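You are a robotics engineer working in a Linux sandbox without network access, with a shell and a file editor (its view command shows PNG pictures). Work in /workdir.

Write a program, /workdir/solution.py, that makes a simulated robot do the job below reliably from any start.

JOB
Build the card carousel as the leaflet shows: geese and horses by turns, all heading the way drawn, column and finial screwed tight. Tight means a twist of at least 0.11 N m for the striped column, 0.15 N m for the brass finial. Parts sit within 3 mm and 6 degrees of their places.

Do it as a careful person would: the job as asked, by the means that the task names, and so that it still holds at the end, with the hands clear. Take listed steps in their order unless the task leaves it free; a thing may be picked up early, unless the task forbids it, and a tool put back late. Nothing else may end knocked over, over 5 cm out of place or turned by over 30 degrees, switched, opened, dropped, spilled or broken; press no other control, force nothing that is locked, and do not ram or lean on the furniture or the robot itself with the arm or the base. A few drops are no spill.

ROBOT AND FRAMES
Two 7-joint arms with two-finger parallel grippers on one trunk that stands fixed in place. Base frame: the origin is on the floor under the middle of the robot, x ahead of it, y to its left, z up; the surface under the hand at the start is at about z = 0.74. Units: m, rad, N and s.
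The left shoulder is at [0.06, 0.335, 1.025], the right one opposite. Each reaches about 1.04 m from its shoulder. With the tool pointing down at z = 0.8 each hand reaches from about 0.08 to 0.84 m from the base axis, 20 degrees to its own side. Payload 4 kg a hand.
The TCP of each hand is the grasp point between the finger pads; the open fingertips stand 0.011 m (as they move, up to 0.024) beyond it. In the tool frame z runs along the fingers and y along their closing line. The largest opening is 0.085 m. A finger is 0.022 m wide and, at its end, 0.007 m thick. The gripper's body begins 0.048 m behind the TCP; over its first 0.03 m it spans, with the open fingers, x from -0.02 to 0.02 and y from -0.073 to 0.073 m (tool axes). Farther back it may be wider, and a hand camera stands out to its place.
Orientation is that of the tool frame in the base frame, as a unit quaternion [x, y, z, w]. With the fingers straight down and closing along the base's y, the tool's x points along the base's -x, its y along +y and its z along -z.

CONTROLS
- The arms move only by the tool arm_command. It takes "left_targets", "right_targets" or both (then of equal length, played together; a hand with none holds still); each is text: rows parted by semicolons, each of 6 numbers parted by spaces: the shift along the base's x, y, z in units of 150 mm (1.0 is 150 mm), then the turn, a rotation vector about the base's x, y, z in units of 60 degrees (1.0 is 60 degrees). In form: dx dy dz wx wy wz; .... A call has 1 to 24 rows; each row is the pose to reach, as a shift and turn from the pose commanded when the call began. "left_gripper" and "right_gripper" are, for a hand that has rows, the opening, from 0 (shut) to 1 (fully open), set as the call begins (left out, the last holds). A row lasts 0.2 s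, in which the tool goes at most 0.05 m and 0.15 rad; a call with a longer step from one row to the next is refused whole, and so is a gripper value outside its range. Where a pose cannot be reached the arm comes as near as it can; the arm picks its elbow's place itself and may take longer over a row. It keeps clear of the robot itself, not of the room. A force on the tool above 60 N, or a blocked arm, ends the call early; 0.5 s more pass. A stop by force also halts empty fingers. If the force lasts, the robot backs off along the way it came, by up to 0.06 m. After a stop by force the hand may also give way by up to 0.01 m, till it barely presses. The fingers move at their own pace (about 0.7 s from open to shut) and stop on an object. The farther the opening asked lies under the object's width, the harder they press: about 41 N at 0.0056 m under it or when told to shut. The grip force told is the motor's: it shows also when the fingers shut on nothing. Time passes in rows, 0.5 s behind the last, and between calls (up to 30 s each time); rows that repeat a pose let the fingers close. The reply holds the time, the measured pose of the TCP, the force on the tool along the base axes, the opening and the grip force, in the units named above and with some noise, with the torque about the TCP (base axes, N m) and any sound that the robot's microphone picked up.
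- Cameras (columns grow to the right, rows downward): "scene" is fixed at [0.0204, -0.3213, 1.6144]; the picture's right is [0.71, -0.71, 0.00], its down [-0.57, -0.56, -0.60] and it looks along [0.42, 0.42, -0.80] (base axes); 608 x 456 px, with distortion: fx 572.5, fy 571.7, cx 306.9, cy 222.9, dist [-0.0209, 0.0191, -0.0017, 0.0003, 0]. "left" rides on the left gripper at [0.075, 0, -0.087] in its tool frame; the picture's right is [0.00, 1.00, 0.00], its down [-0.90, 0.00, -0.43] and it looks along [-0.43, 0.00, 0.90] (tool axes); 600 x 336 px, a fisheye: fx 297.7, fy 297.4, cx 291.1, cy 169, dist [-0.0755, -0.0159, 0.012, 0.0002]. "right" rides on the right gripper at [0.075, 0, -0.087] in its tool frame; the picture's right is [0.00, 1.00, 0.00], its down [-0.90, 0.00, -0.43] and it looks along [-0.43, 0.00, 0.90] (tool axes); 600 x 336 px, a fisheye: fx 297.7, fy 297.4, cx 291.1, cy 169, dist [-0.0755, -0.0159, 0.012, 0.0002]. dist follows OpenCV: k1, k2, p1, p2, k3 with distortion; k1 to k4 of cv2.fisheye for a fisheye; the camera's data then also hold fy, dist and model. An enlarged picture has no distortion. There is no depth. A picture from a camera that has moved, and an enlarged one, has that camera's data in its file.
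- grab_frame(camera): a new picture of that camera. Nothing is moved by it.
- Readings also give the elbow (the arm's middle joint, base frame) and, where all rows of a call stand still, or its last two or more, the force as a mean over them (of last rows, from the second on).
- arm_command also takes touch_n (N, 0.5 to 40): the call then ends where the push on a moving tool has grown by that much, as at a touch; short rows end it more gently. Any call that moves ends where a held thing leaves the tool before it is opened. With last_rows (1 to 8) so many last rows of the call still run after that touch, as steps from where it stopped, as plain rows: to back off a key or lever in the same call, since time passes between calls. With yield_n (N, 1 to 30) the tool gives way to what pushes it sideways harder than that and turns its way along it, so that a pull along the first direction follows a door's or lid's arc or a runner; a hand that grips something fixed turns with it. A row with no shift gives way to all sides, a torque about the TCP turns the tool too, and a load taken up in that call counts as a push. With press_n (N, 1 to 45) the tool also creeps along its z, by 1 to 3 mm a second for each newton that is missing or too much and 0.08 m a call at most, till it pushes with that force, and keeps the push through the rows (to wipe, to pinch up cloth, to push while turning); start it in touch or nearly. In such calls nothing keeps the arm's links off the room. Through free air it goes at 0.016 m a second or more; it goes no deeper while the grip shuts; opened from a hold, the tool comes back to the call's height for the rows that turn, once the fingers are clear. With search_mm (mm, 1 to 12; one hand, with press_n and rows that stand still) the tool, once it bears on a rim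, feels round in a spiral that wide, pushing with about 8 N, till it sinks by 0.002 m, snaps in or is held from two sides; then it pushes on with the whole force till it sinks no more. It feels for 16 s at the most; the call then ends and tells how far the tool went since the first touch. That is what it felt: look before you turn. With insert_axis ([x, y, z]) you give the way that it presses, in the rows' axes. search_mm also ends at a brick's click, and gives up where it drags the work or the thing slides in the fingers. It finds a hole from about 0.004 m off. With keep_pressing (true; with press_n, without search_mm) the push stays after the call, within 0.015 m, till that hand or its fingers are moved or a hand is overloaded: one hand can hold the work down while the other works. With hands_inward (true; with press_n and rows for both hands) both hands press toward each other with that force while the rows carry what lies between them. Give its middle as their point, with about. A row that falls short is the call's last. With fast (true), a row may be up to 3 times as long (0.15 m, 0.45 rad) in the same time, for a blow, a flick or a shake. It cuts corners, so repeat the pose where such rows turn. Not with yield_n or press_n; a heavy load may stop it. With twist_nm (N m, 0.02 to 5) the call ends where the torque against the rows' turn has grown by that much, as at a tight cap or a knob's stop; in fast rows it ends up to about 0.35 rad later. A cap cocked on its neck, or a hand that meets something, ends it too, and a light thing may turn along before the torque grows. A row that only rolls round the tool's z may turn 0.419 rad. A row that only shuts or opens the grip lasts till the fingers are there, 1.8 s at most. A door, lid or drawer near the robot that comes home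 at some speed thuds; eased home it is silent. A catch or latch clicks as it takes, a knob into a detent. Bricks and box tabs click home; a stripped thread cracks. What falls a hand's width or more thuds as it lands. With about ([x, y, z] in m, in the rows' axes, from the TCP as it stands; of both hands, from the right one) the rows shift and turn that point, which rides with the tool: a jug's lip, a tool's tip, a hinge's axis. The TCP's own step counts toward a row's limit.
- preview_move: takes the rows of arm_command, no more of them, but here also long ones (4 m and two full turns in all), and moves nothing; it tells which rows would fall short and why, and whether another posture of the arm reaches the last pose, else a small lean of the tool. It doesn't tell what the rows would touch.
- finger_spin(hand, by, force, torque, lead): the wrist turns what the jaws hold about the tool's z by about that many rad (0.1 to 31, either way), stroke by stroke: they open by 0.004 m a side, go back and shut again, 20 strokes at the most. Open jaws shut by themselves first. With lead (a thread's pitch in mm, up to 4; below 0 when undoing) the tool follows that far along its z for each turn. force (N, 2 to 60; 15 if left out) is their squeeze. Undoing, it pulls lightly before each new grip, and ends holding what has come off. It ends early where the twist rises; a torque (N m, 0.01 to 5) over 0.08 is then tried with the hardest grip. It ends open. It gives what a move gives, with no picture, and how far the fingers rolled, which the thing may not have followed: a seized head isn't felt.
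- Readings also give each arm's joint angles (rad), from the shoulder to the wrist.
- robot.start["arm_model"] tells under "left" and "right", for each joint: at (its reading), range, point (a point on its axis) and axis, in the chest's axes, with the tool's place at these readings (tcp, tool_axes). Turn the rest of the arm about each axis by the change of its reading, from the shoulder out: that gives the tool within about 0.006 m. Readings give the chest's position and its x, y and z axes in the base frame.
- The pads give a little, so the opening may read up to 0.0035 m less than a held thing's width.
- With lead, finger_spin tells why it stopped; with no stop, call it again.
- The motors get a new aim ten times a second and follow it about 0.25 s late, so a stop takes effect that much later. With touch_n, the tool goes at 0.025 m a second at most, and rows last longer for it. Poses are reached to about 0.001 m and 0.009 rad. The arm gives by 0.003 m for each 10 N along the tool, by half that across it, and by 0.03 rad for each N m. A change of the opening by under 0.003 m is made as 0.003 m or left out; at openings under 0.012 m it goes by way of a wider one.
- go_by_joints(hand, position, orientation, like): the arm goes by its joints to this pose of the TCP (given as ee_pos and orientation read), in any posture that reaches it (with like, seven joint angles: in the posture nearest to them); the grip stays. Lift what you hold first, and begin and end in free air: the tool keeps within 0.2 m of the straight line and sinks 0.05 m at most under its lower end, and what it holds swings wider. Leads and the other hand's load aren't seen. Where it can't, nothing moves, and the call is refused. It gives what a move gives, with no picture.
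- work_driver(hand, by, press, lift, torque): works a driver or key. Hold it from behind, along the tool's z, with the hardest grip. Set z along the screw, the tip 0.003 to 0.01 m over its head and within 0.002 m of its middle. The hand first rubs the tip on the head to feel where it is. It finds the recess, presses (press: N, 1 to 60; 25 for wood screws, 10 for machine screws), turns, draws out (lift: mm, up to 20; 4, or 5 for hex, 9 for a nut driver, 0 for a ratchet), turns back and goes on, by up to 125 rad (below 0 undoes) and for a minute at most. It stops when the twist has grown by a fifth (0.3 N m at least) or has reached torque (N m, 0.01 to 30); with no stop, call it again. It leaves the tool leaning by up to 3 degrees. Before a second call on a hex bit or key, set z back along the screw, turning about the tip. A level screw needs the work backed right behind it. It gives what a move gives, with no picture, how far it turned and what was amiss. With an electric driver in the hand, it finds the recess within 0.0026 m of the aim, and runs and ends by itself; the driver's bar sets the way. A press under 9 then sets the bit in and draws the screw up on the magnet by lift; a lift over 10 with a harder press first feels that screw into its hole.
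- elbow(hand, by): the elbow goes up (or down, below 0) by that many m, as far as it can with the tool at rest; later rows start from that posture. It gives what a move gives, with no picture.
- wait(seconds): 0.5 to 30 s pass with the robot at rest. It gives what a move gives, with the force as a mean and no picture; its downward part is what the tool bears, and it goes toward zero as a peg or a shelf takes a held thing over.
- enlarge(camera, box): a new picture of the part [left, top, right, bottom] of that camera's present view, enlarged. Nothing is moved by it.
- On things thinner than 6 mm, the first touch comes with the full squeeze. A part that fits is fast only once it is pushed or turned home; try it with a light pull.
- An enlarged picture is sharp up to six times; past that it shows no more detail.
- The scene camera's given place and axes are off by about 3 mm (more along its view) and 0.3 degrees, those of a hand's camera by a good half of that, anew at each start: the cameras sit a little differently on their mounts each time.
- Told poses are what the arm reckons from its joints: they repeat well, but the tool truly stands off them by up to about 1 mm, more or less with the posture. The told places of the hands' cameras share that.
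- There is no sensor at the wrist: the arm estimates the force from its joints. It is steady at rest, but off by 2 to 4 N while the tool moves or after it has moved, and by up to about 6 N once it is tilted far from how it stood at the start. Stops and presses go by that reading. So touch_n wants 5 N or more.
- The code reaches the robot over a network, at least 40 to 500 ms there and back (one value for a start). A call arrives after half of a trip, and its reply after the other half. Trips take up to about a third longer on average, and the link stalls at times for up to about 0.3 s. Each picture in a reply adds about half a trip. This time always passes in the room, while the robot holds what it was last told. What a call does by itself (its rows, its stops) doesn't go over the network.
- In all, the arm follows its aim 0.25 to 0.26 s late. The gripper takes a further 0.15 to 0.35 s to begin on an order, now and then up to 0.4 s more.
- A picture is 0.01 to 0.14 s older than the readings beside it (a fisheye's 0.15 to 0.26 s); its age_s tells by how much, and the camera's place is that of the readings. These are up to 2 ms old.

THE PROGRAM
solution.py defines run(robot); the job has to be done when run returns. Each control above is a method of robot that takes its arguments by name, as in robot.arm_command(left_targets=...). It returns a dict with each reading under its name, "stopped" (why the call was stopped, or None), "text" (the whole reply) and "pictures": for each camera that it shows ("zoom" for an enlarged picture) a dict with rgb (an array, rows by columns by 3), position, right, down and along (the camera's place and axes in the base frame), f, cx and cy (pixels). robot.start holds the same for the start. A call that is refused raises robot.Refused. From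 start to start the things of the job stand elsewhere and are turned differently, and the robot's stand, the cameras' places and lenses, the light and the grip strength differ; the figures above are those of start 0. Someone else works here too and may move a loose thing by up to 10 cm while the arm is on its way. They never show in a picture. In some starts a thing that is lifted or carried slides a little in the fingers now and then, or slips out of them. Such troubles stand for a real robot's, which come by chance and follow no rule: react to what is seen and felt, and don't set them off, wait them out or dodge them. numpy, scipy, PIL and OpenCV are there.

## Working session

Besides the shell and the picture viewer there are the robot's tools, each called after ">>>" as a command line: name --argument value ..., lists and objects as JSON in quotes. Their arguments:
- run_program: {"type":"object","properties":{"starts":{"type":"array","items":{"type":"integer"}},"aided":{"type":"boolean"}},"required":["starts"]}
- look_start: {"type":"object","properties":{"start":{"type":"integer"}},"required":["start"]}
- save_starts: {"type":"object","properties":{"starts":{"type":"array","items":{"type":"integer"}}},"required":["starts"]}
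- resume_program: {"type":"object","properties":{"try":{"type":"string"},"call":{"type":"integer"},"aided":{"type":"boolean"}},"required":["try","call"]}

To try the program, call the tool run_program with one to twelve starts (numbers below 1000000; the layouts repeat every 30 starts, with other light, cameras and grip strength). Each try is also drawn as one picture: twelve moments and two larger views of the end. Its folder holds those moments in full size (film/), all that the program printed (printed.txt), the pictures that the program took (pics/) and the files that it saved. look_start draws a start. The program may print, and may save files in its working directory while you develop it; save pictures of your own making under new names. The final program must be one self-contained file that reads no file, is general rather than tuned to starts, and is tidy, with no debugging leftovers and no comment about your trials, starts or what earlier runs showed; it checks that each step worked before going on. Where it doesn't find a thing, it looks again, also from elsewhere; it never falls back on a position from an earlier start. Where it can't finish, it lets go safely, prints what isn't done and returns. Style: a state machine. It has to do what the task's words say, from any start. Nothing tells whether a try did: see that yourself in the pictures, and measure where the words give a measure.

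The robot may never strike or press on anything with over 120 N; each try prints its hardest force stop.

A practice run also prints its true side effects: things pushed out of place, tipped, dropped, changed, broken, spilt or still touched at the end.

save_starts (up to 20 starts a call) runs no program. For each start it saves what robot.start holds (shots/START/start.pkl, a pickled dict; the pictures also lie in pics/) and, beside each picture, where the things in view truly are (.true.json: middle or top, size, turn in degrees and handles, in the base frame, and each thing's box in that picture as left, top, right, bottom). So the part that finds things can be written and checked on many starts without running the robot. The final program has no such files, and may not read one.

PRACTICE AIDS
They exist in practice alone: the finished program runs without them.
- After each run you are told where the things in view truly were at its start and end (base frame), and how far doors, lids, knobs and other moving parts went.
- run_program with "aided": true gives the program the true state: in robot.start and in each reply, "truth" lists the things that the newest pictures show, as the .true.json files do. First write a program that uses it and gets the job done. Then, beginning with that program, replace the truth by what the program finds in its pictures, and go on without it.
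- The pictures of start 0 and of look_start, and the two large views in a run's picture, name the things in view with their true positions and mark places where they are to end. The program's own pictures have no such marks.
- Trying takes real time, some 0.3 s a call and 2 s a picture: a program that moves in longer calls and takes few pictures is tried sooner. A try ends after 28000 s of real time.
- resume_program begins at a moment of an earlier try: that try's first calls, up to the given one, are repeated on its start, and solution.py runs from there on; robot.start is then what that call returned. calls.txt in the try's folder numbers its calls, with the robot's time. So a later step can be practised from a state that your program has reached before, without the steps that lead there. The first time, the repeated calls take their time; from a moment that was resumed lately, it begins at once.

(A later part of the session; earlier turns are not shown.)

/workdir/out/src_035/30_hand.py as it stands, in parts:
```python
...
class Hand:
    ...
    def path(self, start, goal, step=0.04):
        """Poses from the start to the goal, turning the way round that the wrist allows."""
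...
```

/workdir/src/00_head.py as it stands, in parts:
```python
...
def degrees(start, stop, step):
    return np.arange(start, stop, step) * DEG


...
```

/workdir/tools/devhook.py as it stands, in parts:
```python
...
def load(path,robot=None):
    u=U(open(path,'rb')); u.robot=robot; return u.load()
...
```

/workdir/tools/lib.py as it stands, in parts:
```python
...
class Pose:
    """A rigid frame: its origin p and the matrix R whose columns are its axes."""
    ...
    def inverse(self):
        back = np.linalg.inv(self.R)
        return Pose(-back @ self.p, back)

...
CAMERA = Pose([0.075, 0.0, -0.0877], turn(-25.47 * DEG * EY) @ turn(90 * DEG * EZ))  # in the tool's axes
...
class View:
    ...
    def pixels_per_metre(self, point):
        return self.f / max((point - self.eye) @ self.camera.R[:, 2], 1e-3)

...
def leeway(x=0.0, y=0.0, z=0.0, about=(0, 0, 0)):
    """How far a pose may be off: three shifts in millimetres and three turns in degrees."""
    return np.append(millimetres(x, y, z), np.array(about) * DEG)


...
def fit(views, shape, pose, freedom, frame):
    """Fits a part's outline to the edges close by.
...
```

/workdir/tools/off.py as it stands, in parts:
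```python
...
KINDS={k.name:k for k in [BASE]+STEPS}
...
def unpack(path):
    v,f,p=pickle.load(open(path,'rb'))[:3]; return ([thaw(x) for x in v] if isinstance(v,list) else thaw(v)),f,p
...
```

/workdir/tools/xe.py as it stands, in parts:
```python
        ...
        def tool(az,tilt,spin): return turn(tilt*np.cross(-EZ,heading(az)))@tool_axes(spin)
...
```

```bash
cd /workdir && cat tools/off.py tools/offjob.py tools/mont.py; cat src/10_vision.py | sed -n 1,266p; ls runs/074_start104/pics/*.png | sed 's/.*\///' | sort -n | tr '\n' ' ' | tail -c 2600; cat runs/074_start104/pics/987_zoom.json
```

```text
# offline helpers without hooks
import sys,glob,pickle,time,os; sys.path.insert(0,'/workdir/tools'); os.chdir('/workdir')
import lib
from lib import *
np.set_printoptions(precision=1,suppress=True,linewidth=200)
KINDS={k.name:k for k in [BASE]+STEPS}
def thaw(v):
    v.raw=cv2.imdecode(v.raw,1); v.rgb=v.raw.astype(np.float32)
    v.rgb[np.unpackbits(v.nan)[:v.rgb[...,0].size].reshape(v.rgb.shape[:2])>0]=np.nan; return v
def unpack(path):
    v,f,p=pickle.load(open(path,'rb'))[:3]; return ([thaw(x) for x in v] if isinstance(v,list) else thaw(v)),f,p
def overlay(v,shape,*poses):
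    im=np.nan_to_num(getattr(v,'raw',v.rgb)).astype(float); im[np.isnan(v.rgb[...,0])]*=[.6,.6,1.5]
    im=(255*(im.clip(0,255)/255)**.75).astype(np.uint8)[...,::-1].copy()
    for pose,c in zip(poses,[(255,0,255),(0,255,255),(255,255,0)]):
        for u in v.project(seen_outline(shape,pose,v)[:,0]): cv2.circle(im,tuple(int(x) for x in np.round(u*8).clip(-1e5,1e5)),10,c,-1,cv2.LINE_AA,3)
    return im
def sheet(ims,cols,size,path='/workdir/out/a.png'):
    ims=[cv2.resize(i,(size,size*i.shape[0]//i.shape[1]),interpolation=cv2.INTER_AREA) for i in ims]; ims+=[np.zeros_like(ims[0])]*(-len(ims)%cols)
    cv2.imwrite(path,np.vstack([np.hstack(ims[k:k+cols]) for k in range(0,len(ims),cols)]))
# loads a saved state for offline planning (previews stubbed)
import sys,os; sys.path.insert(0,'/workdir/tools'); os.chdir('/workdir')
from dry import *
KINDS={k.name:k for k in [BASE]+STEPS}
np.set_printoptions(precision=1,suppress=True,linewidth=200)
class U(pickle.Unpickler):
    def persistent_load(s,i): return KINDS[i[1]] if i[0]=='kind' else Robot(0)
def job_of(path):
    j=U(open('runs/'+path,'rb')).load(); j.link.readings=Robot(0).start
    for h in j.hands: put(h,h.rest)
    return j
import sys,cv2,numpy as np
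# mont.py out cols size [flip] files...
out,cols,size=sys.argv[1],int(sys.argv[2]),int(sys.argv[3]); fs=sys.argv[4:]
flip=fs[0]=='flip'
if flip: fs=fs[1:]
ims=[]
for f in fs:
    im=cv2.imread(f)
    if flip: im=im[::-1,::-1].copy()
    h,w=im.shape[:2]; s=size/w
    im=cv2.resize(im,(size,int(round(h*s))),interpolation=cv2.INTER_AREA if s<1 else cv2.INTER_CUBIC)
    cv2.putText(im,f.split('/')[-1][:-4],(3,12),0,0.45,(0,255,255),1)
    ims.append(im)
H=max(i.shape[0] for i in ims)
ims=[np.pad(i,((0,H-i.shape[0]),(0,0),(0,0))) for i in ims]
while len(ims)%cols: ims.append(ims[0]*0)
cv2.imwrite(out,np.vstack([np.hstack(ims[i:i+cols]) for i in range(0,len(ims),cols)]))


# ---------------------------------------------------------------- pictures

def through_fisheye(local, distortion):
    """Where points in a fisheye camera's axes are seen, in focal lengths from the picture's middle."""
    angle = np.minimum(np.arctan2(np.hypot(local[..., 0], local[..., 1]), local[..., 2]), 1.4)
    bent = angle * np.polyval(np.append(distortion[::-1], 1), angle ** 2)
    return bent[..., None] * unit(local[..., :2] + 1e-9)


class View:
    """A picture of a hand's camera, whole (a fisheye) or enlarged, with the poses of camera and tool."""

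    def __init__(self, picture, mount_error):
        self.rgb = picture["rgb"].astype(np.float32)
        axes = np.array([picture["right"], picture["down"], picture["along"]]).T
        self.told = Pose(picture["position"], Rotation.from_matrix(axes).as_matrix())
        self.tool = self.told @ CAMERA.inverse()
        self.f = picture["f"]
        self.middle = np.array([picture["cx"], picture["cy"]])
        self.fisheye = picture["dist"] if picture.get("model") == "fisheye" else None
        self.set_mount(mount_error)

    def set_mount(self, mount_error):
        self.camera = self.told.nudged(mount_error)
        self.eye = self.camera.p

    def project(self, points):
        local = (np.asarray(points) - self.eye) @ self.camera.R
        if self.fisheye is not None:
            return self.f * through_fisheye(local, self.fisheye) + self.middle
        return self.f * local[..., :2] / np.maximum(local[..., 2:], 1e-3) + self.middle

    def pixels_per_metre(self, point):
        return self.f / max((point - self.eye) @ self.camera.R[:, 2], 1e-3)

    def sample(self, pixels, image=None):
        """The values at these pixels; NaN outside the picture."""
        image = self.rgb if image is None else image
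        flat = np.asarray(pixels, np.float32).reshape(-1, 2)
        padded = np.pad(flat, ((0, -len(flat) % 1024), (0, 0))).reshape(-1, 1024, 2)
        values = cv2.remap(image, padded, None, cv2.INTER_LINEAR, borderValue=(np.nan,) * 4)
        return values.reshape((-1,) + image.shape[2:])[:len(flat)].reshape(np.shape(pixels)[:-1] + image.shape[2:])

    def colours(self, points):
        return self.sample(self.project(points))

    def blind(self, points):
        """Takes out of the picture what lies behind the body that these points span."""
        ahead = points[(points - self.eye) @ self.camera.R[:, 2] > 10 * MM]
        hidden = np.zeros(self.rgb.shape[:2], np.uint8)
        if len(ahead) > 2:
            cv2.fillConvexPoly(hidden, cv2.convexHull(self.project(ahead).astype(np.int32)), 1)
        self.rgb[hidden > 0] = np.nan


# ---------------------------------------------------------------- outlines
# An outline is an array (n, 2, 3): points on the edges of a part, each with its edge's direction.
# A shape is a function that gives a part's outline as an eye sees it, both in the part's frame.

def arc(centre, radius, count, start=0.0, end=2 * np.pi):
    angle = start + (np.arange(count) + 0.5) * (end - start) / count
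    outward = np.stack([np.cos(angle), np.sin(angle), 0 * angle], 1)
    return np.stack([np.asarray(centre) + radius * outward, np.cross(EZ, outward)], 1)


def circle(z, radius, count):
    return arc(z * EZ, radius, count)


def line(a, b, count):
    a, b = np.asarray(a, float), np.asarray(b, float)
    share = (np.arange(count)[:, None] + 0.5) / count
    return np.stack([a + share * (b - a), np.tile(unit(b - a), (count, 1))], 1)


def polygon(corners, spacing):
    """The edges from corner to corner."""
    return np.concatenate([line(a, b, max(1, int(np.linalg.norm(b - a) / spacing)))
                           for a, b in zip(corners[:-1], corners[1:])])


def flanks(eye, radius, low, high, count, narrowing=0.0):
    """The two sides of a cylinder or cone about z, as seen from the eye; none if it is seen end on."""
    off_axis, at_eye = np.hypot(eye[0], eye[1]), radius - narrowing * (eye[2] - low) / (high - low)
    if off_axis < abs(at_eye) + 0.1 * abs(eye[2] - high):
        return np.zeros((0, 2, 3))
    sides = [heading(bearing(eye) + sign * np.arccos(at_eye / off_axis)) for sign in (-1, 1)]
    return np.concatenate([line(radius * side + low * EZ, (radius - narrowing) * side + high * EZ, count)
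                           for side in sides])


def facing_arc(eye, z, radius, count, far=False, half_span=75 * DEG):
    """The part of a circle about z that is nearest to the eye, or farthest from it."""
    middle = bearing(eye) + (np.pi if far else 0.0)
    return arc(z * EZ, radius, count, middle - half_span, middle + half_span)


def steepness(eye, z):
    """The tangent of the angle at which the eye looks down on the point of the axis at this height."""
    return (eye[2] - z) / max(np.hypot(eye[0], eye[1]), MM)


def rim(eye, z, radius, count, side=1):
    """The upper or lower rim of a cylinder about z: all of it if its face is well seen, else its near side."""
    return circle(z, radius, 2 * count) if side * steepness(eye, z) > 0.3 else facing_arc(eye, z, radius, count)


def placed(outline, pose):
    return np.stack([pose.point(outline[:, 0]), outline[:, 1] @ pose.R.T], 1)


def moved(shape, pose):
    back = pose.inverse()
    return lambda eye: placed(shape(back.point(eye)), pose)


def raised(shape, z):
    return moved(shape, Pose(z * EZ))


def joined(*shapes):
    return lambda eye: np.concatenate([shape(eye) for shape in shapes])


def seen_outline(shape, pose, view):
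    return moved(shape, pose)(view.eye)


def leeway(x=0.0, y=0.0, z=0.0, about=(0, 0, 0)):
    """How far a pose may be off: three shifts in millimetres and three turns in degrees."""
    return np.append(millimetres(x, y, z), np.array(about) * DEG)


def image_normals(view, points, directions):
    """Where edges are in the picture, and the directions along them and across them."""
    pixels = view.project(points)
    along = unit(view.project(points + 1e-4 * directions) - pixels + 1e-12)
    return pixels, along, along[..., ::-1] * [1, -1]


class Edges:
    """For each point of an outline, the picture's edge that lies across it within reach (pixels)."""

    def __init__(self, view, outline, reach):
        pixels, along, self.normals = image_normals(view, outline[:, 0], outline[:, 1])
        steps = np.arange(-reach - 2.5, reach + 2.51, 0.5)
        grid = (pixels[:, None, None] + steps[:, None, None] * self.normals[:, None, None]
                + np.array([-1.5, 0, 1.5])[:, None] * along[:, None, None])
        profile = np.sqrt(view.sample(grid).mean(2) + 8)
        slope = np.linalg.norm(gaussian_filter1d(profile, 2, axis=1, order=1), axis=2)[:, 4:-4]
        steps = steps[4:-4]
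        self.in_view = np.isfinite(slope).all(1)
        slope = np.nan_to_num(slope)
        peak = (slope[:, 1:-1] >= slope[:, :-2]) & (slope[:, 1:-1] > slope[:, 2:])
        merit = peak * np.minimum(slope[:, 1:-1], 0.5) * (1 - 0.5 * (steps[1:-1] / reach) ** 2)
        best, rows = merit.argmax(1) + 1, np.arange(len(pixels))
        before, top, after = (slope[rows, best + k] for k in (-1, 0, 1))
        offset = steps[best] + 0.25 * (before - after) / np.minimum(before - 2 * top + after, -1e-9)
        self.found = self.in_view & peak.any(1) & (top > 0.05)
        self.pixels = pixels + np.where(self.found, offset, 0)[:, None] * self.normals

    def misfit(self, view, outline):
        return ((view.project(outline[:, 0]) - self.pixels) * self.normals).sum(1)[self.found]


def softened(misfits):
    """Misfits for a sum of squares in which those far above 1 count for little."""
    return np.sign(misfits) * np.sqrt(np.log1p(misfits ** 2))


def fit(views, shape, pose, freedom, frame):
    """Fits a part's outline to the edges close by.

    freedom holds how far the pose may be off, as three shifts and three turns in the frame's axes
    and about its origin. Several views may each be a little off, as the arm's told poses are.
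    Returns the pose and the share of the outline that has an edge on it.
    """
    free = np.flatnonzero(freedom)
    in_frame, slack = frame.inverse() @ pose, 0.15 * MM * (len(views) > 1)

    def posed(values):
        six = np.zeros(6)
        six[free] = values[:len(free)] * freedom[free]
        return frame.nudged(six) @ in_frame

    def as_seen(values):
        pose, slips = posed(values), slack * values[len(free):].reshape(-1, 2)
        return [pose.shifted(view.camera.R[:, :2] @ slip) for view, slip in zip(views, slips)]

    def misfits(values):
        return np.concatenate([edge.misfit(view, placed(outline, pose))
                               for view, outline, edge, pose in zip(views, outlines, edges, as_seen(values))])

    values, scale = np.zeros(len(free) + 2 * len(views)), np.mean([view.pixels_per_metre(pose.p) for view in views])
    for reach in (1.5 * MM, 0.7 * MM, 0.4 * MM):
        span, poses = max(2.0, np.ceil(reach * scale)), as_seen(values)
        outlines = [shape(pose.inverse().point(view.eye)) for view, pose in zip(views, poses)]
        edges = [Edges(view, placed(outline, pose), span) for view, outline, pose in zip(views, outlines, poses)]
        noise = max(0.5, 0.2 * span)
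        values = least_squares(lambda x: np.append(softened(misfits(x) / noise), x), values, max_nfev=25).x
    on_edge = np.abs(misfits(values)) < max(0.9, 0.2 * MM * scale)
    return posed(values), on_edge.sum() / sum(max(e.in_view.sum(), 0.6 * len(e.in_view)) for e in edges)


class Slopes:
    """A picture's changes of colour, blurred over a length at some point."""

    def __init__(self, view, point, length):
        self.view = view
        blur = max(1.0, length * view.pixels_per_metre(point))
        smooth = cv2.GaussianBlur(np.sqrt(np.nan_to_num(view.rgb) + 8), (0, 0), blur)
        hidden = cv2.dilate(np.isnan(view.rgb[..., :1]).astype(np.uint8), np.ones((2 * int(blur) + 1,) * 2))
        smooth[hidden > 0] = np.nan
        self.across, self.down = (cv2.Sobel(smooth, cv2.CV_32F, dx, 1 - dx) * blur / 8 for dx in (1, 0))

    def along(self, outline, poses):
        """How well the outline lies on edges at each of the stacked poses, from 0 to 1."""
        points, directions = (outline[:, k] @ poses.R.transpose(0, 2, 1) for k in (0, 1))
        pixels, _, normals = image_normals(self.view, poses.p[:, None] + points, directions)
        slope = (self.view.sample(pixels, self.across) * normals[..., :1]
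                 + self.view.sample(pixels, self.down) * normals[..., 1:])
        strength = np.nan_to_num(np.sqrt(dot(slope, slope)), nan=0.05)
        return (strength / (strength + 0.3)).mean(1)


def find(views, shape, guess, spans, frame=None, blank=None):
    """Finds a part by its outline; returns its pose and the share of the outline that has an edge on it.

    spans holds how far the guess may be off, as three shifts and three turns in the axes of the frame
    (or of the guess) and about its origin. blank is a further outline, on which no edges should lie.
    A swarm of poses is sifted on ever sharper pictures, and the best of them is fitted.
    """
    frame, spans = frame or guess, np.asarray(spans, float)
    in_frame, random = frame.inverse() @ guess, np.random.default_rng(0)
    size = np.linalg.norm(in_frame.point(shape(guess.inverse().point(views[0].eye))[:, 0]), axis=1).max()
    sweeps = spans * np.repeat([1, 0.6 * size], 3)
    free = np.flatnonzero(spans)
    count = 30 * int(np.clip(np.prod(sweeps[free] / (2.5 * MM)), 10 * len(free), 150))
    coarse = min((np.prod(2 * sweeps[free]) / count) ** (1 / len(free)), 4 * MM)
    swarm, best = random.uniform(-1, 1, (count, 6)), guess
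    for step in np.geomspace(coarse, min(coarse, 0.4 * MM), 2 * len(free)):
        poses = Pose(frame.point(swarm[:, :3] * spans[:3]), frame.R @ turns(swarm[:, 3:] * spans[3:])) @ in_frame
        scores = np.zeros(count)
        for view in views:
            slopes, eye = Slopes(view, frame.p, step / 2), best.inverse().point(view.eye)
            scores += slopes.along(shape(eye)[::1 + (step > MM)], poses)
            scores -= 0.4 * slopes.along(blank(eye), poses) if blank else 0
        fittest = np.argsort(-scores)[:count // 30]
        best, swarm = poses[fittest[0]], np.tile(swarm[fittest], (30, 1))
        steps = random.normal(size=(count, 6)) * step / np.maximum(sweeps, step)
        steps[:len(fittest)] = 0
        swarm = np.clip(swarm + steps * random.uniform(0, 1.5, (count, 1)), -1, 1)
        leaps = np.arange(2 * count // 3, count)
        swarm[leaps, random.choice(free, len(leaps))] = random.uniform(-1, 1, len(leaps))
    return fit(views, shape, best, np.minimum(spans / 2, np.repeat([3 * MM, 3 * DEG], 3)), best @ in_frame.inverse())


def grid(step, *spans):
    """Shifts on a grid that reaches to either side along each of the spanning vectors."""
    shifts = np.zeros((1, 3))
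    for span in spans:
        count = round(np.linalg.norm(span) / step)
        shifts = (shifts[:, None] + np.arange(-count, count + 1)[:, None] * step * unit(span)).reshape(-1, 3)
    return shifts
_zoom.png 968_zoom.png 974_zoom.png 979_zoom.png 987_zoom.png 1000_zoom.png 1005_zoom.png 1006_left.png 1008_left.png 1010_left.png 1020_zoom.png 1021_zoom.png 1026_zoom.png 1034_zoom.png 1047_zoom.png 1048_zoom.png 1053_zoom.png 1057_zoom.png 1058_zoom.png 1063_zoom.png 1068_zoom.png 1069_zoom.png 1076_zoom.png 1082_zoom.png 1094_zoom.png 1095_zoom.png 1102_zoom.png 1108_zoom.png 1109_zoom.png 1114_zoom.png 1122_zoom.png 1135_zoom.png 1136_zoom.png 1141_zoom.png 1145_zoom.png 1150_zoom.png 1156_zoom.png 1165_zoom.png 1166_zoom.png 1170_zoom.png 1171_left.png 1173_left.png 1175_left.png 1183_zoom.png 1184_zoom.png 1189_zoom.png 1193_zoom.png 1201_zoom.png 1210_zoom.png 1220_zoom.png 1221_zoom.png 1224_zoom.png 1225_right.png 1227_right.png 1229_right.png 1231_right.png 1233_right.png 1242_zoom.png 1276_zoom.png 1282_zoom.png 1286_zoom.png 1293_zoom.png 1299_zoom.png 1303_zoom.png 1308_zoom.png 1331_zoom.png 1332_zoom.png 1337_zoom.png 1343_zoom.png 1347_zoom.png 1353_zoom.png 1364_zoom.png 1365_zoom.png 1368_zoom.png 1369_right.png 1371_right.png 1373_right.png 1375_right.png 1377_right.png 1386_zoom.png 1387_zoom.png 1392_zoom.png 1399_left.png 1403_left.png 1407_left.png 1411_left.png 1418_right.png 1422_right.png 1426_right.png 1430_right.png 1434_zoom.png 1439_zoom.png 1445_zoom.png 1449_zoom.png 1455_zoom.png 1466_left.png 1470_left.png 1474_left.png 1478_left.png 1484_right.png 1488_right.png 1492_right.png 1496_right.png 1502_zoom.png 1506_zoom.png 1512_zoom.png 1522_left.png 1526_left.png 1530_left.png 1534_left.png 1540_right.png 1544_right.png 1548_right.png 1552_right.png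 1558_zoom.png 1562_zoom.png 1568_zoom.png 1579_left.png 1583_left.png 1587_left.png 1591_left.png 1597_right.png 1601_right.png 1605_right.png 1609_right.png 1616_zoom.png 1620_zoom.png 1626_zoom.png 1636_left.png 1640_left.png 1644_left.png 1648_left.png 1654_right.png 1658_right.png 1662_right.png 1666_right.png 1672_zoom.png 1677_zoom.png 1684_zoom.png 1694_left.png 1698_left.png 1702_left.png 1706_left.png 1713_right.png 1717_right.png 1721_right.png 1725_right.png 1731_zoom.png 1735_zoom.png 1741_zoom.png 1751_left.png 1755_left.png 1759_left.png 1763_left.png 1769_right.png 1773_right.png 1777_right.png 1781_right.png 1788_zoom.png 1794_zoom.png 1800_zoom.png 1810_left.png 1814_left.png 1818_left.png 1822_left.png 1828_right.png 1832_right.png 1836_right.png 1840_right.png 1846_zoom.png 1850_zoom.png 1856_zoom.png 1866_left.png 1870_left.png 1874_left.png 1878_left.png 1885_right.png 1889_right.png 1893_right.png 1897_right.png 1904_zoom.png 1908_zoom.png 1915_zoom.png {"position": [0.5696, -0.1707, 0.9323], "right": [1.0, -0.0052, 0.0018], "down": [-0.0041, -0.4958, 0.8684], "along": [-0.0036, -0.8684, -0.4958], "f": 700.3, "cx": 301.9, "cy": 502.6, "age_s": 0.199}
```

```bash
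cd /workdir/runs/074_start104/pics && python /workdir/tools/mont.py /workdir/out/a.png 5 300 1337_zoom.png 1343_zoom.png 1347_zoom.png 1353_zoom.png 1364_zoom.png 1365_zoom.png 1368_zoom.png 1386_zoom.png 1387_zoom.png 1392_zoom.png 1434_zoom.png 1439_zoom.png 1445_zoom.png 1449_zoom.png 1455_zoom.png 1502_zoom.png 1506_zoom.png 1512_zoom.png 1568_zoom.png 1626_zoom.png; python - <<'E'
import json,sys
sys.path.insert(0,'/workdir/tools')
from lib import *
np.set_printoptions(precision=2,suppress=True)
for n in (1455,1512,1568,1626,1684,1741,1800,1856,1915):
    d=json.load(open(f'{n}_zoom.json'))
    R=np.array([d['right'],d['down'],d['along']]).T
    t=Pose(d['position'],R)@CAMERA.inverse()
    print(n,t.p*1000,'z',t.R[:,2],'y',t.R[:,1])
E
```

```text
1455 [578.45 175.47 807.51] z [-0.07 -0.26 -0.96] y [ 0.99  0.08 -0.09]
1512 [579.68 169.18 804.43] z [-0.09 -0.   -1.  ] y [ 0.99  0.08 -0.09]
1568 [579.02 174.97 808.17] z [-0.06 -0.25 -0.97] y [ 0.99  0.08 -0.08]
1626 [579.62 168.3  804.09] z [-0.09 -0.01 -1.  ] y [ 0.99  0.07 -0.09]
1684 [578.21 180.43 805.56] z [-0.01 -0.5  -0.86] y [ 1.    0.07 -0.05]
1741 [577.47 216.5  806.76] z [-0.04 -0.5  -0.86] y [ 0.99  0.08 -0.09]
1800 [578.37 174.11 806.06] z [-0.02 -0.26 -0.96] y [ 1.    0.07 -0.04]
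1856 [581.81 174.16 807.57] z [-0.05 -0.26 -0.96] y [ 0.99  0.07 -0.07]
1915 [584.08 175.7  808.08] z [-0.08 -0.27 -0.96] y [ 0.99  0.07 -0.1 ]
```

View /workdir/out/a.png

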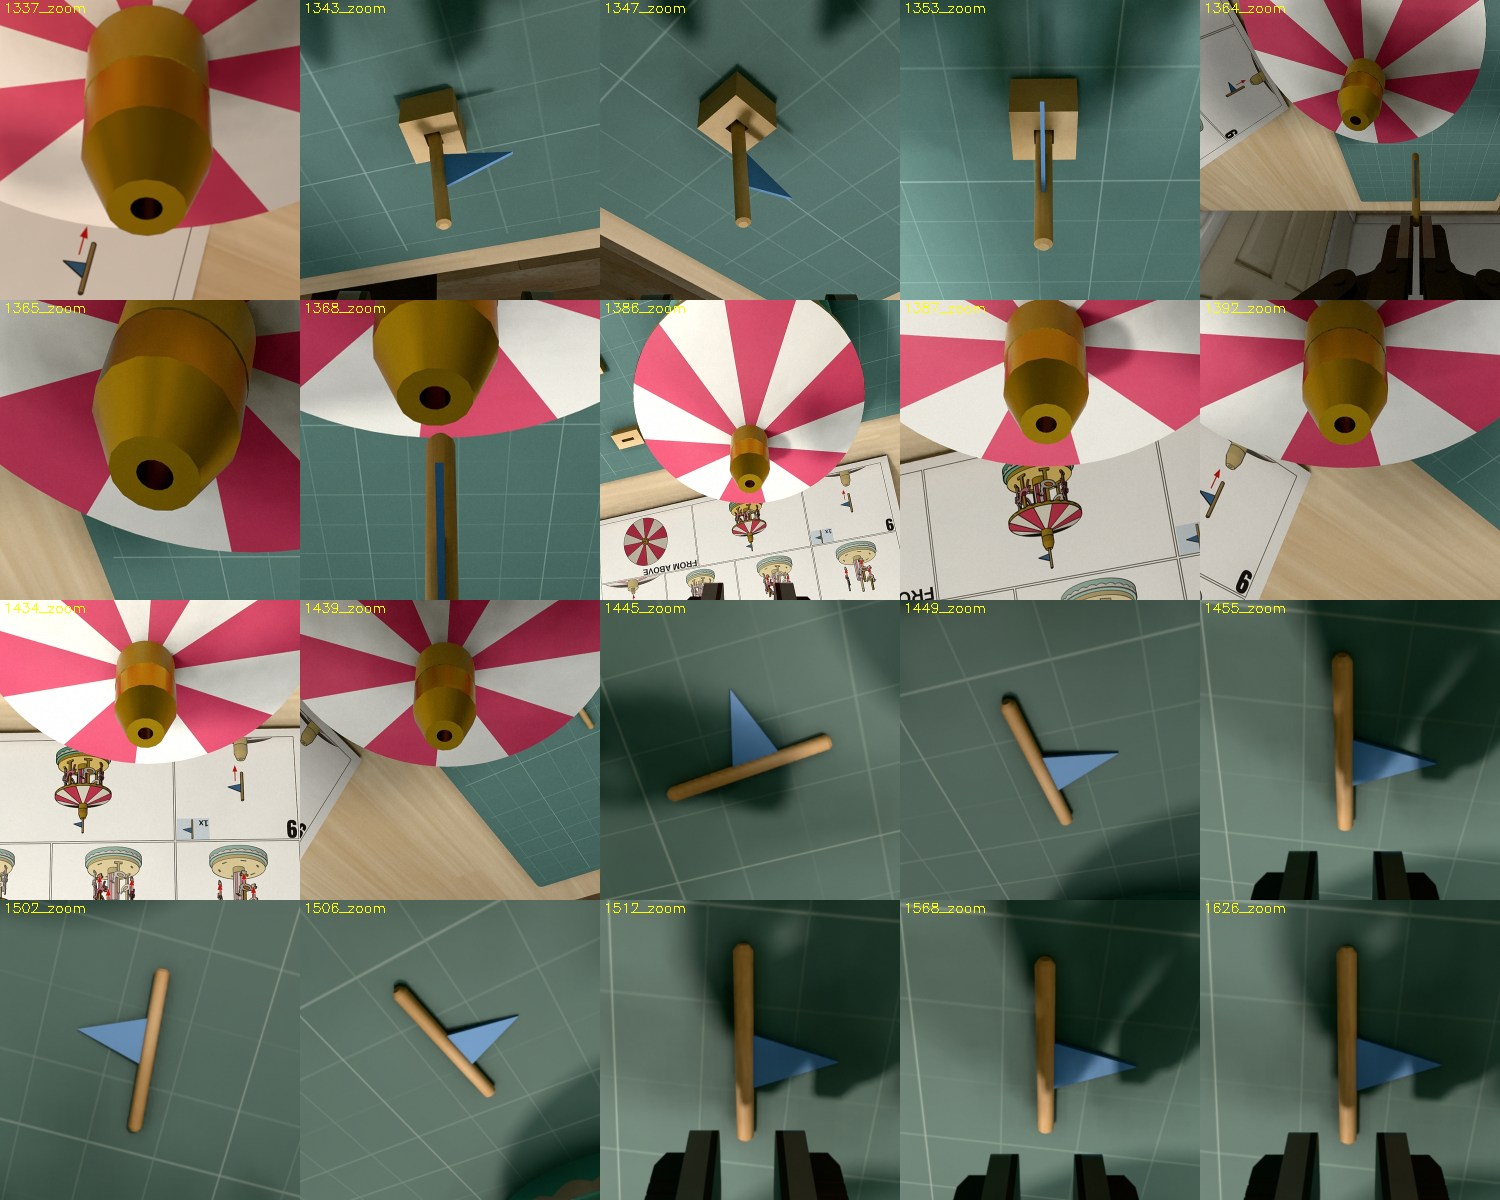

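```bash
cd /workdir/runs/074_start104/pics && python - <<'E'
import json,sys,cv2
sys.path.insert(0,'/workdir/tools')
from lib import *
np.set_printoptions(precision=2,suppress=True)
ims=[]
for n in (1369,1371,1373,1375,1377):
    d=json.load(open(f'{n}_right.json'))
    R=np.array([d['right'],d['down'],d['along']]).T
    t=Pose(d['position'],R)@CAMERA.inverse()
    print(n,t.p*1000,'z',t.R[:,2],'y',t.R[:,1])
    im=cv2.imread(f'{n}_right.png')[110:290,230:350]; ims.append(cv2.resize(im,None,fx=2.5,fy=2.5,interpolation=cv2.INTER_CUBIC))
top=np.hstack(ims)
z=[cv2.resize(cv2.imread(f'{n}_zoom.png'),(500,500)) for n in (1353,1364,1368)]
cv2.imwrite('/workdir/out/a.png',np.vstack([top,np.hstack(z)]))
E
grep -n "" ../calls.txt | sed -n 1318,1345p | cut -d: -f2 | tr '\n' ';'; cd ../../074_start102; cat printed.txt; ls pics/*.png | sed 's/.*\///' | sort -n | tr '\n' ' ' | cut -c1-900
```

```text
1369 [ 593.11   14.8  1033.15] z [ 0.    0.5  -0.87] y [-1.  0.  0.]
1371 [ 594.86   26.4  1017.55] z [ 0.    0.5  -0.87] y [-1.  0.  0.]
1373 [ 594.18   27.02 1012.57] z [ 0.    0.5  -0.87] y [-1.  0. -0.]
1375 [ 594.69   25.81 1017.27] z [ 0.    0.5  -0.87] y [-1.  0. -0.]
1377 [ 594.27   26.91 1012.38] z [ 0.    0.5  -0.87] y [-1.  0.  0.]
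1318 2045.0 s arm_command;1319 2045.1 s enlarge;1320 2045.3 s enlarge;1321 2045.5 s preview_move;1322 2045.7 s preview_move;1323 2051.1 s arm_command;1324 2056.1 s arm_command;1325 2056.1 s enlarge;1326 2057.5 s preview_move;1327 2062.7 s arm_command;1328 2062.8 s preview_move;1329 2062.9 s preview_move;1330 2065.9 s arm_command;1331 2067.4 s arm_command;1332 2067.4 s grab_frame;1333 2067.6 s preview_move;1334 2067.7 s preview_move;1335 2069.5 s arm_command;1336 2069.6 s grab_frame;1337 2069.8 s preview_move;1338 2069.8 s preview_move;1339 2071.7 s arm_command;1340 2071.8 s grab_frame;1341 2071.9 s preview_move;1342 2072.0 s preview_move;1343 2075.3 s arm_command;1344 2075.4 s grab_frame;1345 2075.5 s preview_move;MOUNT: the washer has left the fingers
FIND: the washer is not in sight
PICK: no hand can get at the washer
PICK: the washer is not where it was seen
PICK: no hand can get at the washer
FIND: the washer is not in sight
FIND: the washer is not in sight
PICK: the washer is not where it was seen
PICK: no hand can get at the washer
PICK: no hand can get at the washer
Not done: washer, deck, column, goose, goose, goose, horse, horse, horse, canopy, finial, flag
000_left.png 000_right.png 000_scene.png 010_left.png 014_left.png 019_left.png 023_left.png 030_right.png 035_right.png 039_right.png 043_right.png 053_zoom.png 057_zoom.png 062_zoom.png 066_zoom.png 071_zoom.png 075_zoom.png 085_zoom.png 089_zoom.png 094_zoom.png 098_zoom.png 103_zoom.png 107_zoom.png 112_zoom.png 118_zoom.png 125_zoom.png 135_zoom.png 136_zoom.png 140_zoom.png 141_right.png 143_right.png 145_right.png 147_right.png 150_right.png 160_left.png 164_left.png 168_left.png 173_left.png 181_right.png 185_right.png 189_right.png 193_right.png 198_zoom.png 204_zoom.png 208_zoom.png 214_zoom.png 218_zoom.png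 222_zoom.png 227_zoom.png 231_zoom.png 236_zoom.png 240_zoom.png 244_zoom.png 250_zoom.png 254_zoom.png 260_zoom.png 264_zoom.png 270_zoom.png 278_left.png 282_left.png 286_left.png 290_left.png 298_right.png 302_right.png 306_right.png 310_right.png 314_zoom.png 320_zoom.p
```

View /workdir/out/a.png

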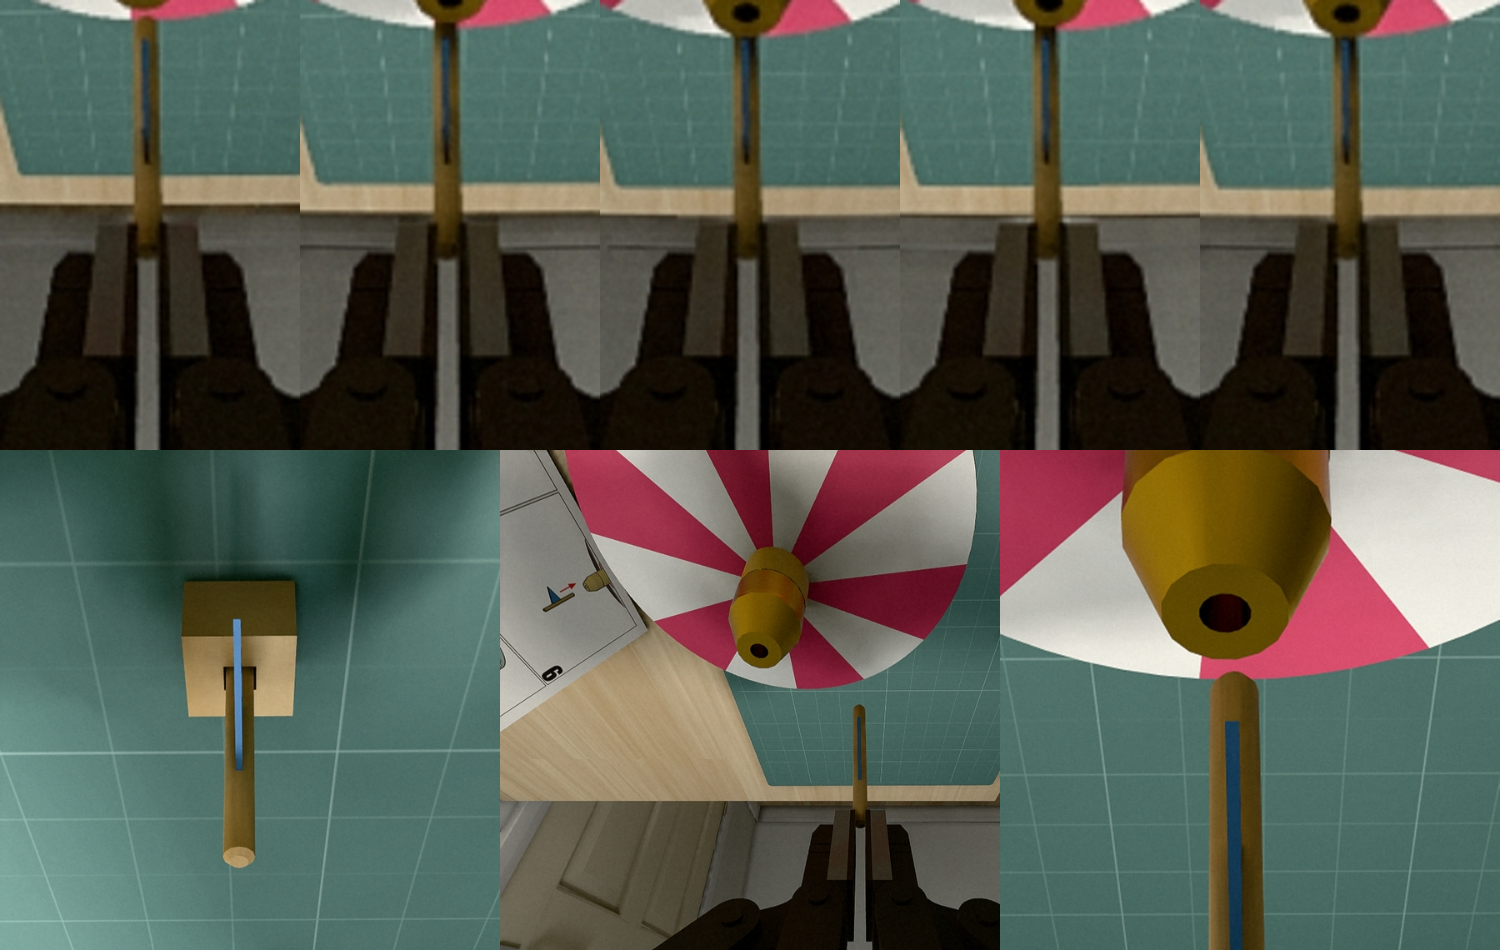

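```bash
cd /workdir && ls runs/*/f*_flag_measure_foot.pkl | wc -l; ls runs/*/f*_horse_measure_foot.pkl runs/*/f*_goose_measure_foot.pkl | wc -l; cat > tools/depth.py <<'E'
import sys; sys.path.insert(0,'/workdir/tools')
from off import *
kind=KINDS[sys.argv[1]]
fs=sorted(glob.glob('runs/0[4-7]*/f*_%s_measure_foot.pkl'%kind.name))[::int(sys.argv[2])]
for f in fs:
    v,g,p=unpack(f); v=v[0]
    if abs(g.R[:,1]@v.tool.R[:,1])<.7: continue
    q,s=p,0
    for k in range(3): q,s=fit([v],kind.foot,q,leeway(10,2,10),q)
    p0,s0=fit([v],kind.foot,p,leeway(2,2),p)
    print(f[5:32],'first',(p.p-g.p)@g.R*1000,'sup %.2f'%s0,'free',(q.p-g.p)@g.R*1000,'sup %.2f'%s,'px/mm %.1f'%(v.pixels_per_metre(p.p)/1000),'tilt %.0f'%(np.degrees(np.pi-v.tool.lean)))
E
python tools/depth.py flag 1 | tail -60
```

```text
26
196
046_start59/f161_flag_measu first [ 0.  -0.1 -0. ] sup 0.88 free [ 1.1 -0.1  1. ] sup 0.88 px/mm 12.1 tilt 30
049_start62/f203_flag_measu first [-0.7  0.2 -0. ] sup 0.84 free [-2.6  0.2 -1.7] sup 0.88 px/mm 11.9 tilt 30
049_start63/f149_flag_measu first [-0. -0.  0.] sup 1.00 free [ 0.6 -0.  -0.7] sup 1.00 px/mm 12.2 tilt 20
049_start64/f154_flag_measu first [-0.5 -0.3  0. ] sup 0.91 free [ 0.  -0.3  0.5] sup 0.91 px/mm 11.8 tilt 30
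049_start68/f161_flag_measu first [-0.   0.1 -0. ] sup 1.00 free [1.1 0.1 1.3] sup 1.00 px/mm 12.2 tilt 21
049_start74/f339_flag_measu first [-0.9 -0.   0. ] sup 0.91 free [ 0.3 -0.   1.1] sup 0.88 px/mm 12.2 tilt 30
049_start88/f153_flag_measu first [0.4 0.1 0. ] sup 0.88 free [0.6 0.1 0.2] sup 0.88 px/mm 12.0 tilt 30
065_start130/f165_flag_meas first [ 1.  -0.4 -0. ] sup 1.00 free [ 0.8 -0.4 -0.3] sup 1.00 px/mm 12.0 tilt 20
065_start131/f203_flag_meas first [-0.  -0.1  0. ] sup 0.91 free [ 1.2 -0.1  1.1] sup 0.88 px/mm 12.0 tilt 30
065_start132/f156_flag_meas first [ 0.1  0.  -0. ] sup 1.00 free [0.7 0.  0.7] sup 1.00 px/mm 12.3 tilt 20
065_start133/f139_flag_meas first [-0.5 -0.1 -0. ] sup 0.88 free [ 0.5 -0.1  0.9] sup 0.88 px/mm 12.0 tilt 30
065_start137/f146_flag_meas first [1.  0.2 0. ] sup 0.88 free [ 0.9  0.2 -0.1] sup 0.91 px/mm 12.5 tilt 30
065_start138/f152_flag_meas first [-0.4  0.  -0. ] sup 1.00 free [ 0.3  0.  -0.8] sup 1.00 px/mm 12.3 tilt 20
066_start139/f148_flag_meas first [ 0.3 -0.3 -0. ] sup 0.94 free [ 1.  -0.3  0.8] sup 0.94 px/mm 12.2 tilt 21
066_start140/f154_flag_meas first [ 0.8 -0.3 -0. ] sup 1.00 free [ 0.5 -0.3  0.3] sup 1.00 px/mm 12.1 tilt 20
066_start141/f149_flag_meas first [-0.9 -0.1  0. ] sup 0.91 free [-0.2 -0.1 -0.6] sup 0.91 px/mm 12.2 tilt 30
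066_start142/f150_flag_meas first [ 0.6 -0.1 -0. ] sup 1.00 free [ 1.2 -0.1 -0.7] sup 1.00 px/mm 12.2 tilt 20
066_start143/f164_flag_meas first [ 0.4  0.1 -0. ] sup 0.91 free [0.9 0.1 0.5] sup 0.91 px/mm 12.2 tilt 30
069_start125/f153_flag_meas first [1.5 0.  0. ] sup 0.81 free [1.4 0.  0. ] sup 0.81 px/mm 11.7 tilt 30
069_start146/f180_flag_meas first [ 0.4 -0.1  0. ] sup 1.00 free [ 0.4 -0.1  0. ] sup 1.00 px/mm 12.2 tilt 20
069_start147/f486_flag_meas first [ 1.3  0.2 -0. ] sup 1.00 free [ 1.7  0.2 -0.4] sup 1.00 px/mm 11.9 tilt 20
069_start174/f138_flag_meas first [-0.5  0.1 -0. ] sup 1.00 free [0.5 0.1 1.1] sup 1.00 px/mm 12.2 tilt 20
071_start147/f032_flag_meas first [0.7 0.  0. ] sup 1.00 free [ 1.3  0.  -0.7] sup 1.00 px/mm 12.0 tilt 20
073_start147/f089_flag_meas first [-6.1  0.3 -0. ] sup 0.69 free [  2.4   0.3 -10.4] sup 1.00 px/mm 12.4 tilt 20
073_start147/f093_flag_meas first [ 4.6 -0.1 -0. ] sup 1.00 free [ 7.7 -0.1 -3.7] sup 1.00 px/mm 11.8 tilt 20
```

```bash
cd /workdir && python tools/depth.py horse 2 | cut -c1-100| tail -50; grep -n "f089\|f09[0-9]\|TROUBLE\|touch" runs/073_start147/log.txt | tail -22 | cut -c1-200
```

```text
046_start54/f100_horse_meas first [ 0.4 -0.1  0. ] sup 1.00 free [ 2.5 -0.2  2.5] sup 1.00 px/mm 9.9
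046_start54/f119_horse_meas first [ 0.5 -0.  -0. ] sup 1.00 free [-2.2 -0.   3.1] sup 1.00 px/mm 10.
046_start56/f081_horse_meas first [-0.3 -0.3  0. ] sup 1.00 free [ 1.9 -0.3  2.7] sup 1.00 px/mm 10.
046_start56/f107_horse_meas first [-0.6 -0.4  0. ] sup 1.00 free [ 0.3 -0.4  1.1] sup 1.00 px/mm 10.
046_start59/f091_horse_meas first [-0.  -0.3  0. ] sup 1.00 free [-1.1 -0.2  1.2] sup 1.00 px/mm 9.7
049_start62/f086_horse_meas first [-0.4  0.6 -0. ] sup 1.00 free [1.3 0.5 1.9] sup 1.00 px/mm 9.8 ti
049_start62/f126_horse_meas first [-0.5  0.4 -0. ] sup 1.00 free [-3.3  0.5  3.6] sup 1.00 px/mm 9.8
049_start63/f086_horse_meas first [-0.1 -0.1  0. ] sup 1.00 free [-3.7  0.   4.3] sup 1.00 px/mm 9.8
049_start64/f081_horse_meas first [-0.1 -0.1 -0. ] sup 1.00 free [ 0.6 -0.1  0.9] sup 1.00 px/mm 9.8
049_start64/f109_horse_meas first [-0.7 -0.7 -0. ] sup 1.00 free [-0.2 -0.7  0.6] sup 1.00 px/mm 9.8
049_start68/f101_horse_meas first [-1.  -0.1 -0. ] sup 1.00 free [-4.5 -0.1  4.3] sup 1.00 px/mm 9.9
049_start74/f235_horse_meas first [-0.5 -0.7  0. ] sup 1.00 free [ 2.3 -0.7  3.4] sup 1.00 px/mm 10.
049_start88/f088_horse_meas first [ 0.3 -0.  -0. ] sup 1.00 free [-2.1 -0.   2.9] sup 1.00 px/mm 9.9
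049_start88/f110_horse_meas first [ 0.3 -0.3 -0. ] sup 1.00 free [-3.1 -0.3  4.1] sup 1.00 px/mm 9.8
065_start130/f110_horse_mea first [ 0.3 -0.1 -0. ] sup 1.00 free [-3.3 -0.1  4.2] sup 1.00 px/mm 9.8
065_start131/f100_horse_mea first [-0.1  0.3 -0. ] sup 1.00 free [2.2 0.3 2.8] sup 1.00 px/mm 9.8 ti
065_start131/f112_horse_mea first [ 6.7 -0.1 -0. ] sup 1.00 free [ 9.2 -0.1 -3.2] sup 1.00 px/mm 9.1
065_start132/f091_horse_mea first [-0.2  0.  -0. ] sup 1.00 free [0.7 0.  1.3] sup 1.00 px/mm 10.0 t
065_start132/f110_horse_mea first [ 0.6 -0.1 -0. ] sup 1.00 free [-1.2 -0.1  2.2] sup 1.00 px/mm 10.
065_start133/f086_horse_mea first [-0.2  0.3  0. ] sup 1.00 free [2.  0.4 2.7] sup 1.00 px/mm 9.9 ti
065_start137/f079_horse_mea first [0.7 0.6 0. ] sup 1.00 free [1.2 0.6 0.7] sup 1.00 px/mm 10.2 tilt
065_start137/f102_horse_mea first [-0.7 -0.6  0. ] sup 1.00 free [-1.1 -0.6  0.5] sup 1.00 px/mm 10.
065_start138/f089_horse_mea first [-0.4 -0.5 -0. ] sup 1.00 free [-3.4 -0.5  3.6] sup 1.00 px/mm 9.8
066_start139/f077_horse_mea first [0.6 0.6 0. ] sup 1.00 free [-0.5  0.6  1.4] sup 1.00 px/mm 9.9 ti
066_start139/f095_horse_mea first [ 0.8 -0.6  0. ] sup 1.00 free [ 3.5 -0.6  4.1] sup 1.00 px/mm 9.9
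066_start140/f090_horse_mea first [ 0.1  0.5 -0. ] sup 1.00 free [-2.2  0.4  2.7] sup 1.00 px/mm 9.9
066_start141/f079_horse_mea first [-0.7  0.7  0. ] sup 1.00 free [1.7 0.6 2.8] sup 1.00 px/mm 9.8 ti
066_start141/f106_horse_mea first [-0.  -0.4 -0. ] sup 1.00 free [-3.1 -0.4  3.7] sup 1.00 px/mm 10.
066_start142/f094_horse_mea first [-0.5 -0.2 -0. ] sup 1.00 free [-3.7 -0.2  3.9] sup 1.00 px/mm 10.
066_start143/f083_horse_mea first [ 0.6  0.4 -0. ] sup 1.00 free [2.9 0.4 2.7] sup 1.00 px/mm 10.0 t
066_start143/f117_horse_mea first [-0.2 -0.1  0. ] sup 1.00 free [-2.2 -0.1  2.3] sup 1.00 px/mm 9.9
066_start144/f599_horse_mea first [-0.1 -0.2  0. ] sup 1.00 free [-1.5 -0.2  1.7] sup 1.00 px/mm 9.9
069_start125/f077_horse_mea first [0.2 0.4 0. ] sup 1.00 free [2.5 0.4 2.7] sup 1.00 px/mm 9.8 tilt 
069_start125/f103_horse_mea first [ 0.1 -0.3 -0. ] sup 1.00 free [-3.2 -0.2  3.9] sup 1.00 px/mm 9.8
069_start129/f090_horse_mea first [-3.4  0.1  0. ] sup 1.00 free [-3.4  0.1 -0.1] sup 1.00 px/mm 9.6
069_start129/f108_horse_mea first [ 0.2 -0.5  0. ] sup 1.00 free [-1.7 -0.5  2.2] sup 1.00 px/mm 9.8
069_start145/f083_horse_mea first [ 0.7 -0.2 -0. ] sup 1.00 free [-2.4 -0.2  3.7] sup 1.00 px/mm 9.7
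069_start146/f114_horse_mea first [ 0.2  0.4 -0. ] sup 1.00 free [1.9 0.4 2.2] sup 1.00 px/mm 9.9 ti
069_start146/f136_horse_mea first [-0.8 -0.1  0. ] sup 1.00 free [-2.4 -0.1  1.9] sup 1.00 px/mm 9.9
069_start147/f345_horse_mea first [0.1 0.1 0. ] sup 1.00 free [2.1 0.1 2.3] sup 1.00 px/mm 9.8 tilt 
069_start174/f077_horse_mea first [ 0.1  0.1 -0. ] sup 1.00 free [2.  0.1 2.3] sup 1.00 px/mm 10.0 t
069_start174/f096_horse_mea first [ 0.6 -0.3  0. ] sup 1.00 free [-1.3 -0.4  2.3] sup 1.00 px/mm 10.
255:[2180 1197s]       l {'touch_n': 9} p [ 508.1   17.  1016.9] F [-0.2  1.7  0.8] Tz -0.02 w 4.8 g 36   
257:[2182 1201s]       l {'touch_n': 9} p [ 508.4   16.8 1015.5] F [-1.2  2.8  7.1] Tz 0.00 w 4.8 g 36   
259:[2184 1208s]       l {'touch_n': 9} p [ 508.4   16.8 1015.4] F [-1.9  2.7 12.4] Tz 0.00 w 4.8 g 36   
261:[2186 1214s]       l {'touch_n': 9} p [ 508.7   16.7 1015.4] F [-2.7  3.4 17.9] Tz 0.00 w 4.8 g 36   
263:[2188 1222s]       l {'touch_n': 9} p [ 508.2   16.7 1015.3] F [-1.   2.8 21.8] Tz -0.08 w 4.8 g 36   
265:[2190 1229s]       l {'touch_n': 9} p [ 508.8   16.3 1015.3] F [-2.8  2.  29.2] Tz -0.21 w 4.8 g 36   
267:[2192 1236s]       l {'touch_n': 9} p [ 507.9   16.8 1015.1] F [-1.9  1.2 34.2] Tz -0.23 w 4.8 g 36   
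268:[2193 1245s]       l {'touch_n': 6} p [ 509.4   15.4 1009.1] F [-2.3  0.9  1.3] Tz -0.01 w 4.8 g 35 stopped in row 10 (left hand): the force on the tool changed by as much as was asked; the   
269:[2194 1249s]       l {'touch_n': 8} p [ 509.4   15.5 1009.1] F [-1.4  0.7  0.1] Tz -0.05 w 4.8 g 36 stopped in row 6 (left hand): the force on the tool changed by as much as was asked; the c  
271:[2197 1256s]    f090_flag_locate_carousel sup 0.66 p [508.6  18.2 872. ] loc [-0.7  0.4  0. ] rot [0. 0. 0.] 
272:[2198 1257s]    f091_flag_measure_mouth sup 1.00 p [509.   18.3 947. ] loc [-0.1  0.3  0. ] rot [0. 0. 0.] 
273:[2200 1260s]    f092_flag_measure_mouth sup 1.00 p [508.8  18.9 947. ] loc [-0.5 -0.1  0. ] rot [0. 0. 0.] 
274:[2200 1260s]    f093_flag_measure_foot sup 1.00 p [509.5  14.  971.7] loc [ 4.6 -0.1 -0. ] rot [-0.  0.  0.] TRUE d[ -3. -13.  -0.] tilt 2 yaw -100.0 (est lean 0.0 yaw -90)
276:[2202 1263s]       l {'touch_n': 9} p [ 508.    21.1 1017.9] F [-0.3  1.9  0.9] Tz -0.09 w 4.8 g 36   
278:[2204 1265s]       l {'touch_n': 9} p [ 508.3   21.  1011.9] F [-0.6  1.1  1. ] Tz -0.05 w 4.8 g 36   
280:[2206 1271s]       l {'touch_n': 6} p [508.2  21.2 996.8] F [-1.9  1.4 -0.1] Tz 0.03 w 4.8 g 36   
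283:[2211 1281s]    f094_flag_locate_carousel sup 0.43 p [508.2  18.3 872. ] loc [-0.2  0.8  0. ] rot [0. 0. 0.] 
284:[2215 1288s]    f095_flag_inspect sup 0.88 p [508.6  18.7 934. ] loc [-0.5  0.4  0. ] rot [ 0.6  4.  -9.5] TRUE d[ -2. -12.  -0.] tilt 4 yaw -100.0 (est lean 4.1 yaw -99)
285:[2215 1289s]    f096_flag_fit_freely sup 0.88 p [508.7  18.8 933.9] loc [-0.1  0.1 -0.1] rot [ 0.1  0.  -0.1] TRUE d[ -2. -12.  -0.] tilt 4 yaw -100.0 (est lean 4.1 yaw -100)
287:[2234 1348s]    f097_flag_missing_figures sup 0.47 p [507.2  18.8   0. ] loc [0.9 0.7 0. ] rot [ 0.   0.  -4.5] 
288:[2234 1348s]    f098_flag_in_its_seat sup 0.00 p [540.1  60.3 773.4] loc [ 0.3 -1.   0. ] rot [-5.8  0.  -0. ] 
289:[2234 1348s]    f099_flag_in_its_seat sup 0.12 p [538.1  59.2 773.4] loc [ 1.1  1.1 -0. ] rot [ 4.5 -0.  -0. ] 
```

```bash
cd /workdir/runs/074_start104/pics && ls *.png | sort -n | awk -F_ '$1>640 && $1<1030' | tr '\n' ' ' | sed 's/.png//g; s/_zoom/z/g; s/_left/L/g; s/_right/R/g'
```

```text
647z 652z 653R 655R 668L 672L 676L 680L 684L 688L 692L 696L 703z 709z 710R 721L 725L 729L 733L 737L 741L 745L 749L 758R 767z 772z 779L 783L 787L 792L 799R 803R 807R 811R 815z 820z 830z 842z 846z 853z 866z 870z 876z 886z 890z 897z 908R 910R 912R 919z 924z 929z 940z 945z 946z 947R 949R 951R 962z 963z 968z 974z 979z 987z 1000z 1005z 1006L 1008L 1010L 1020z 1021z 1026z 
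```

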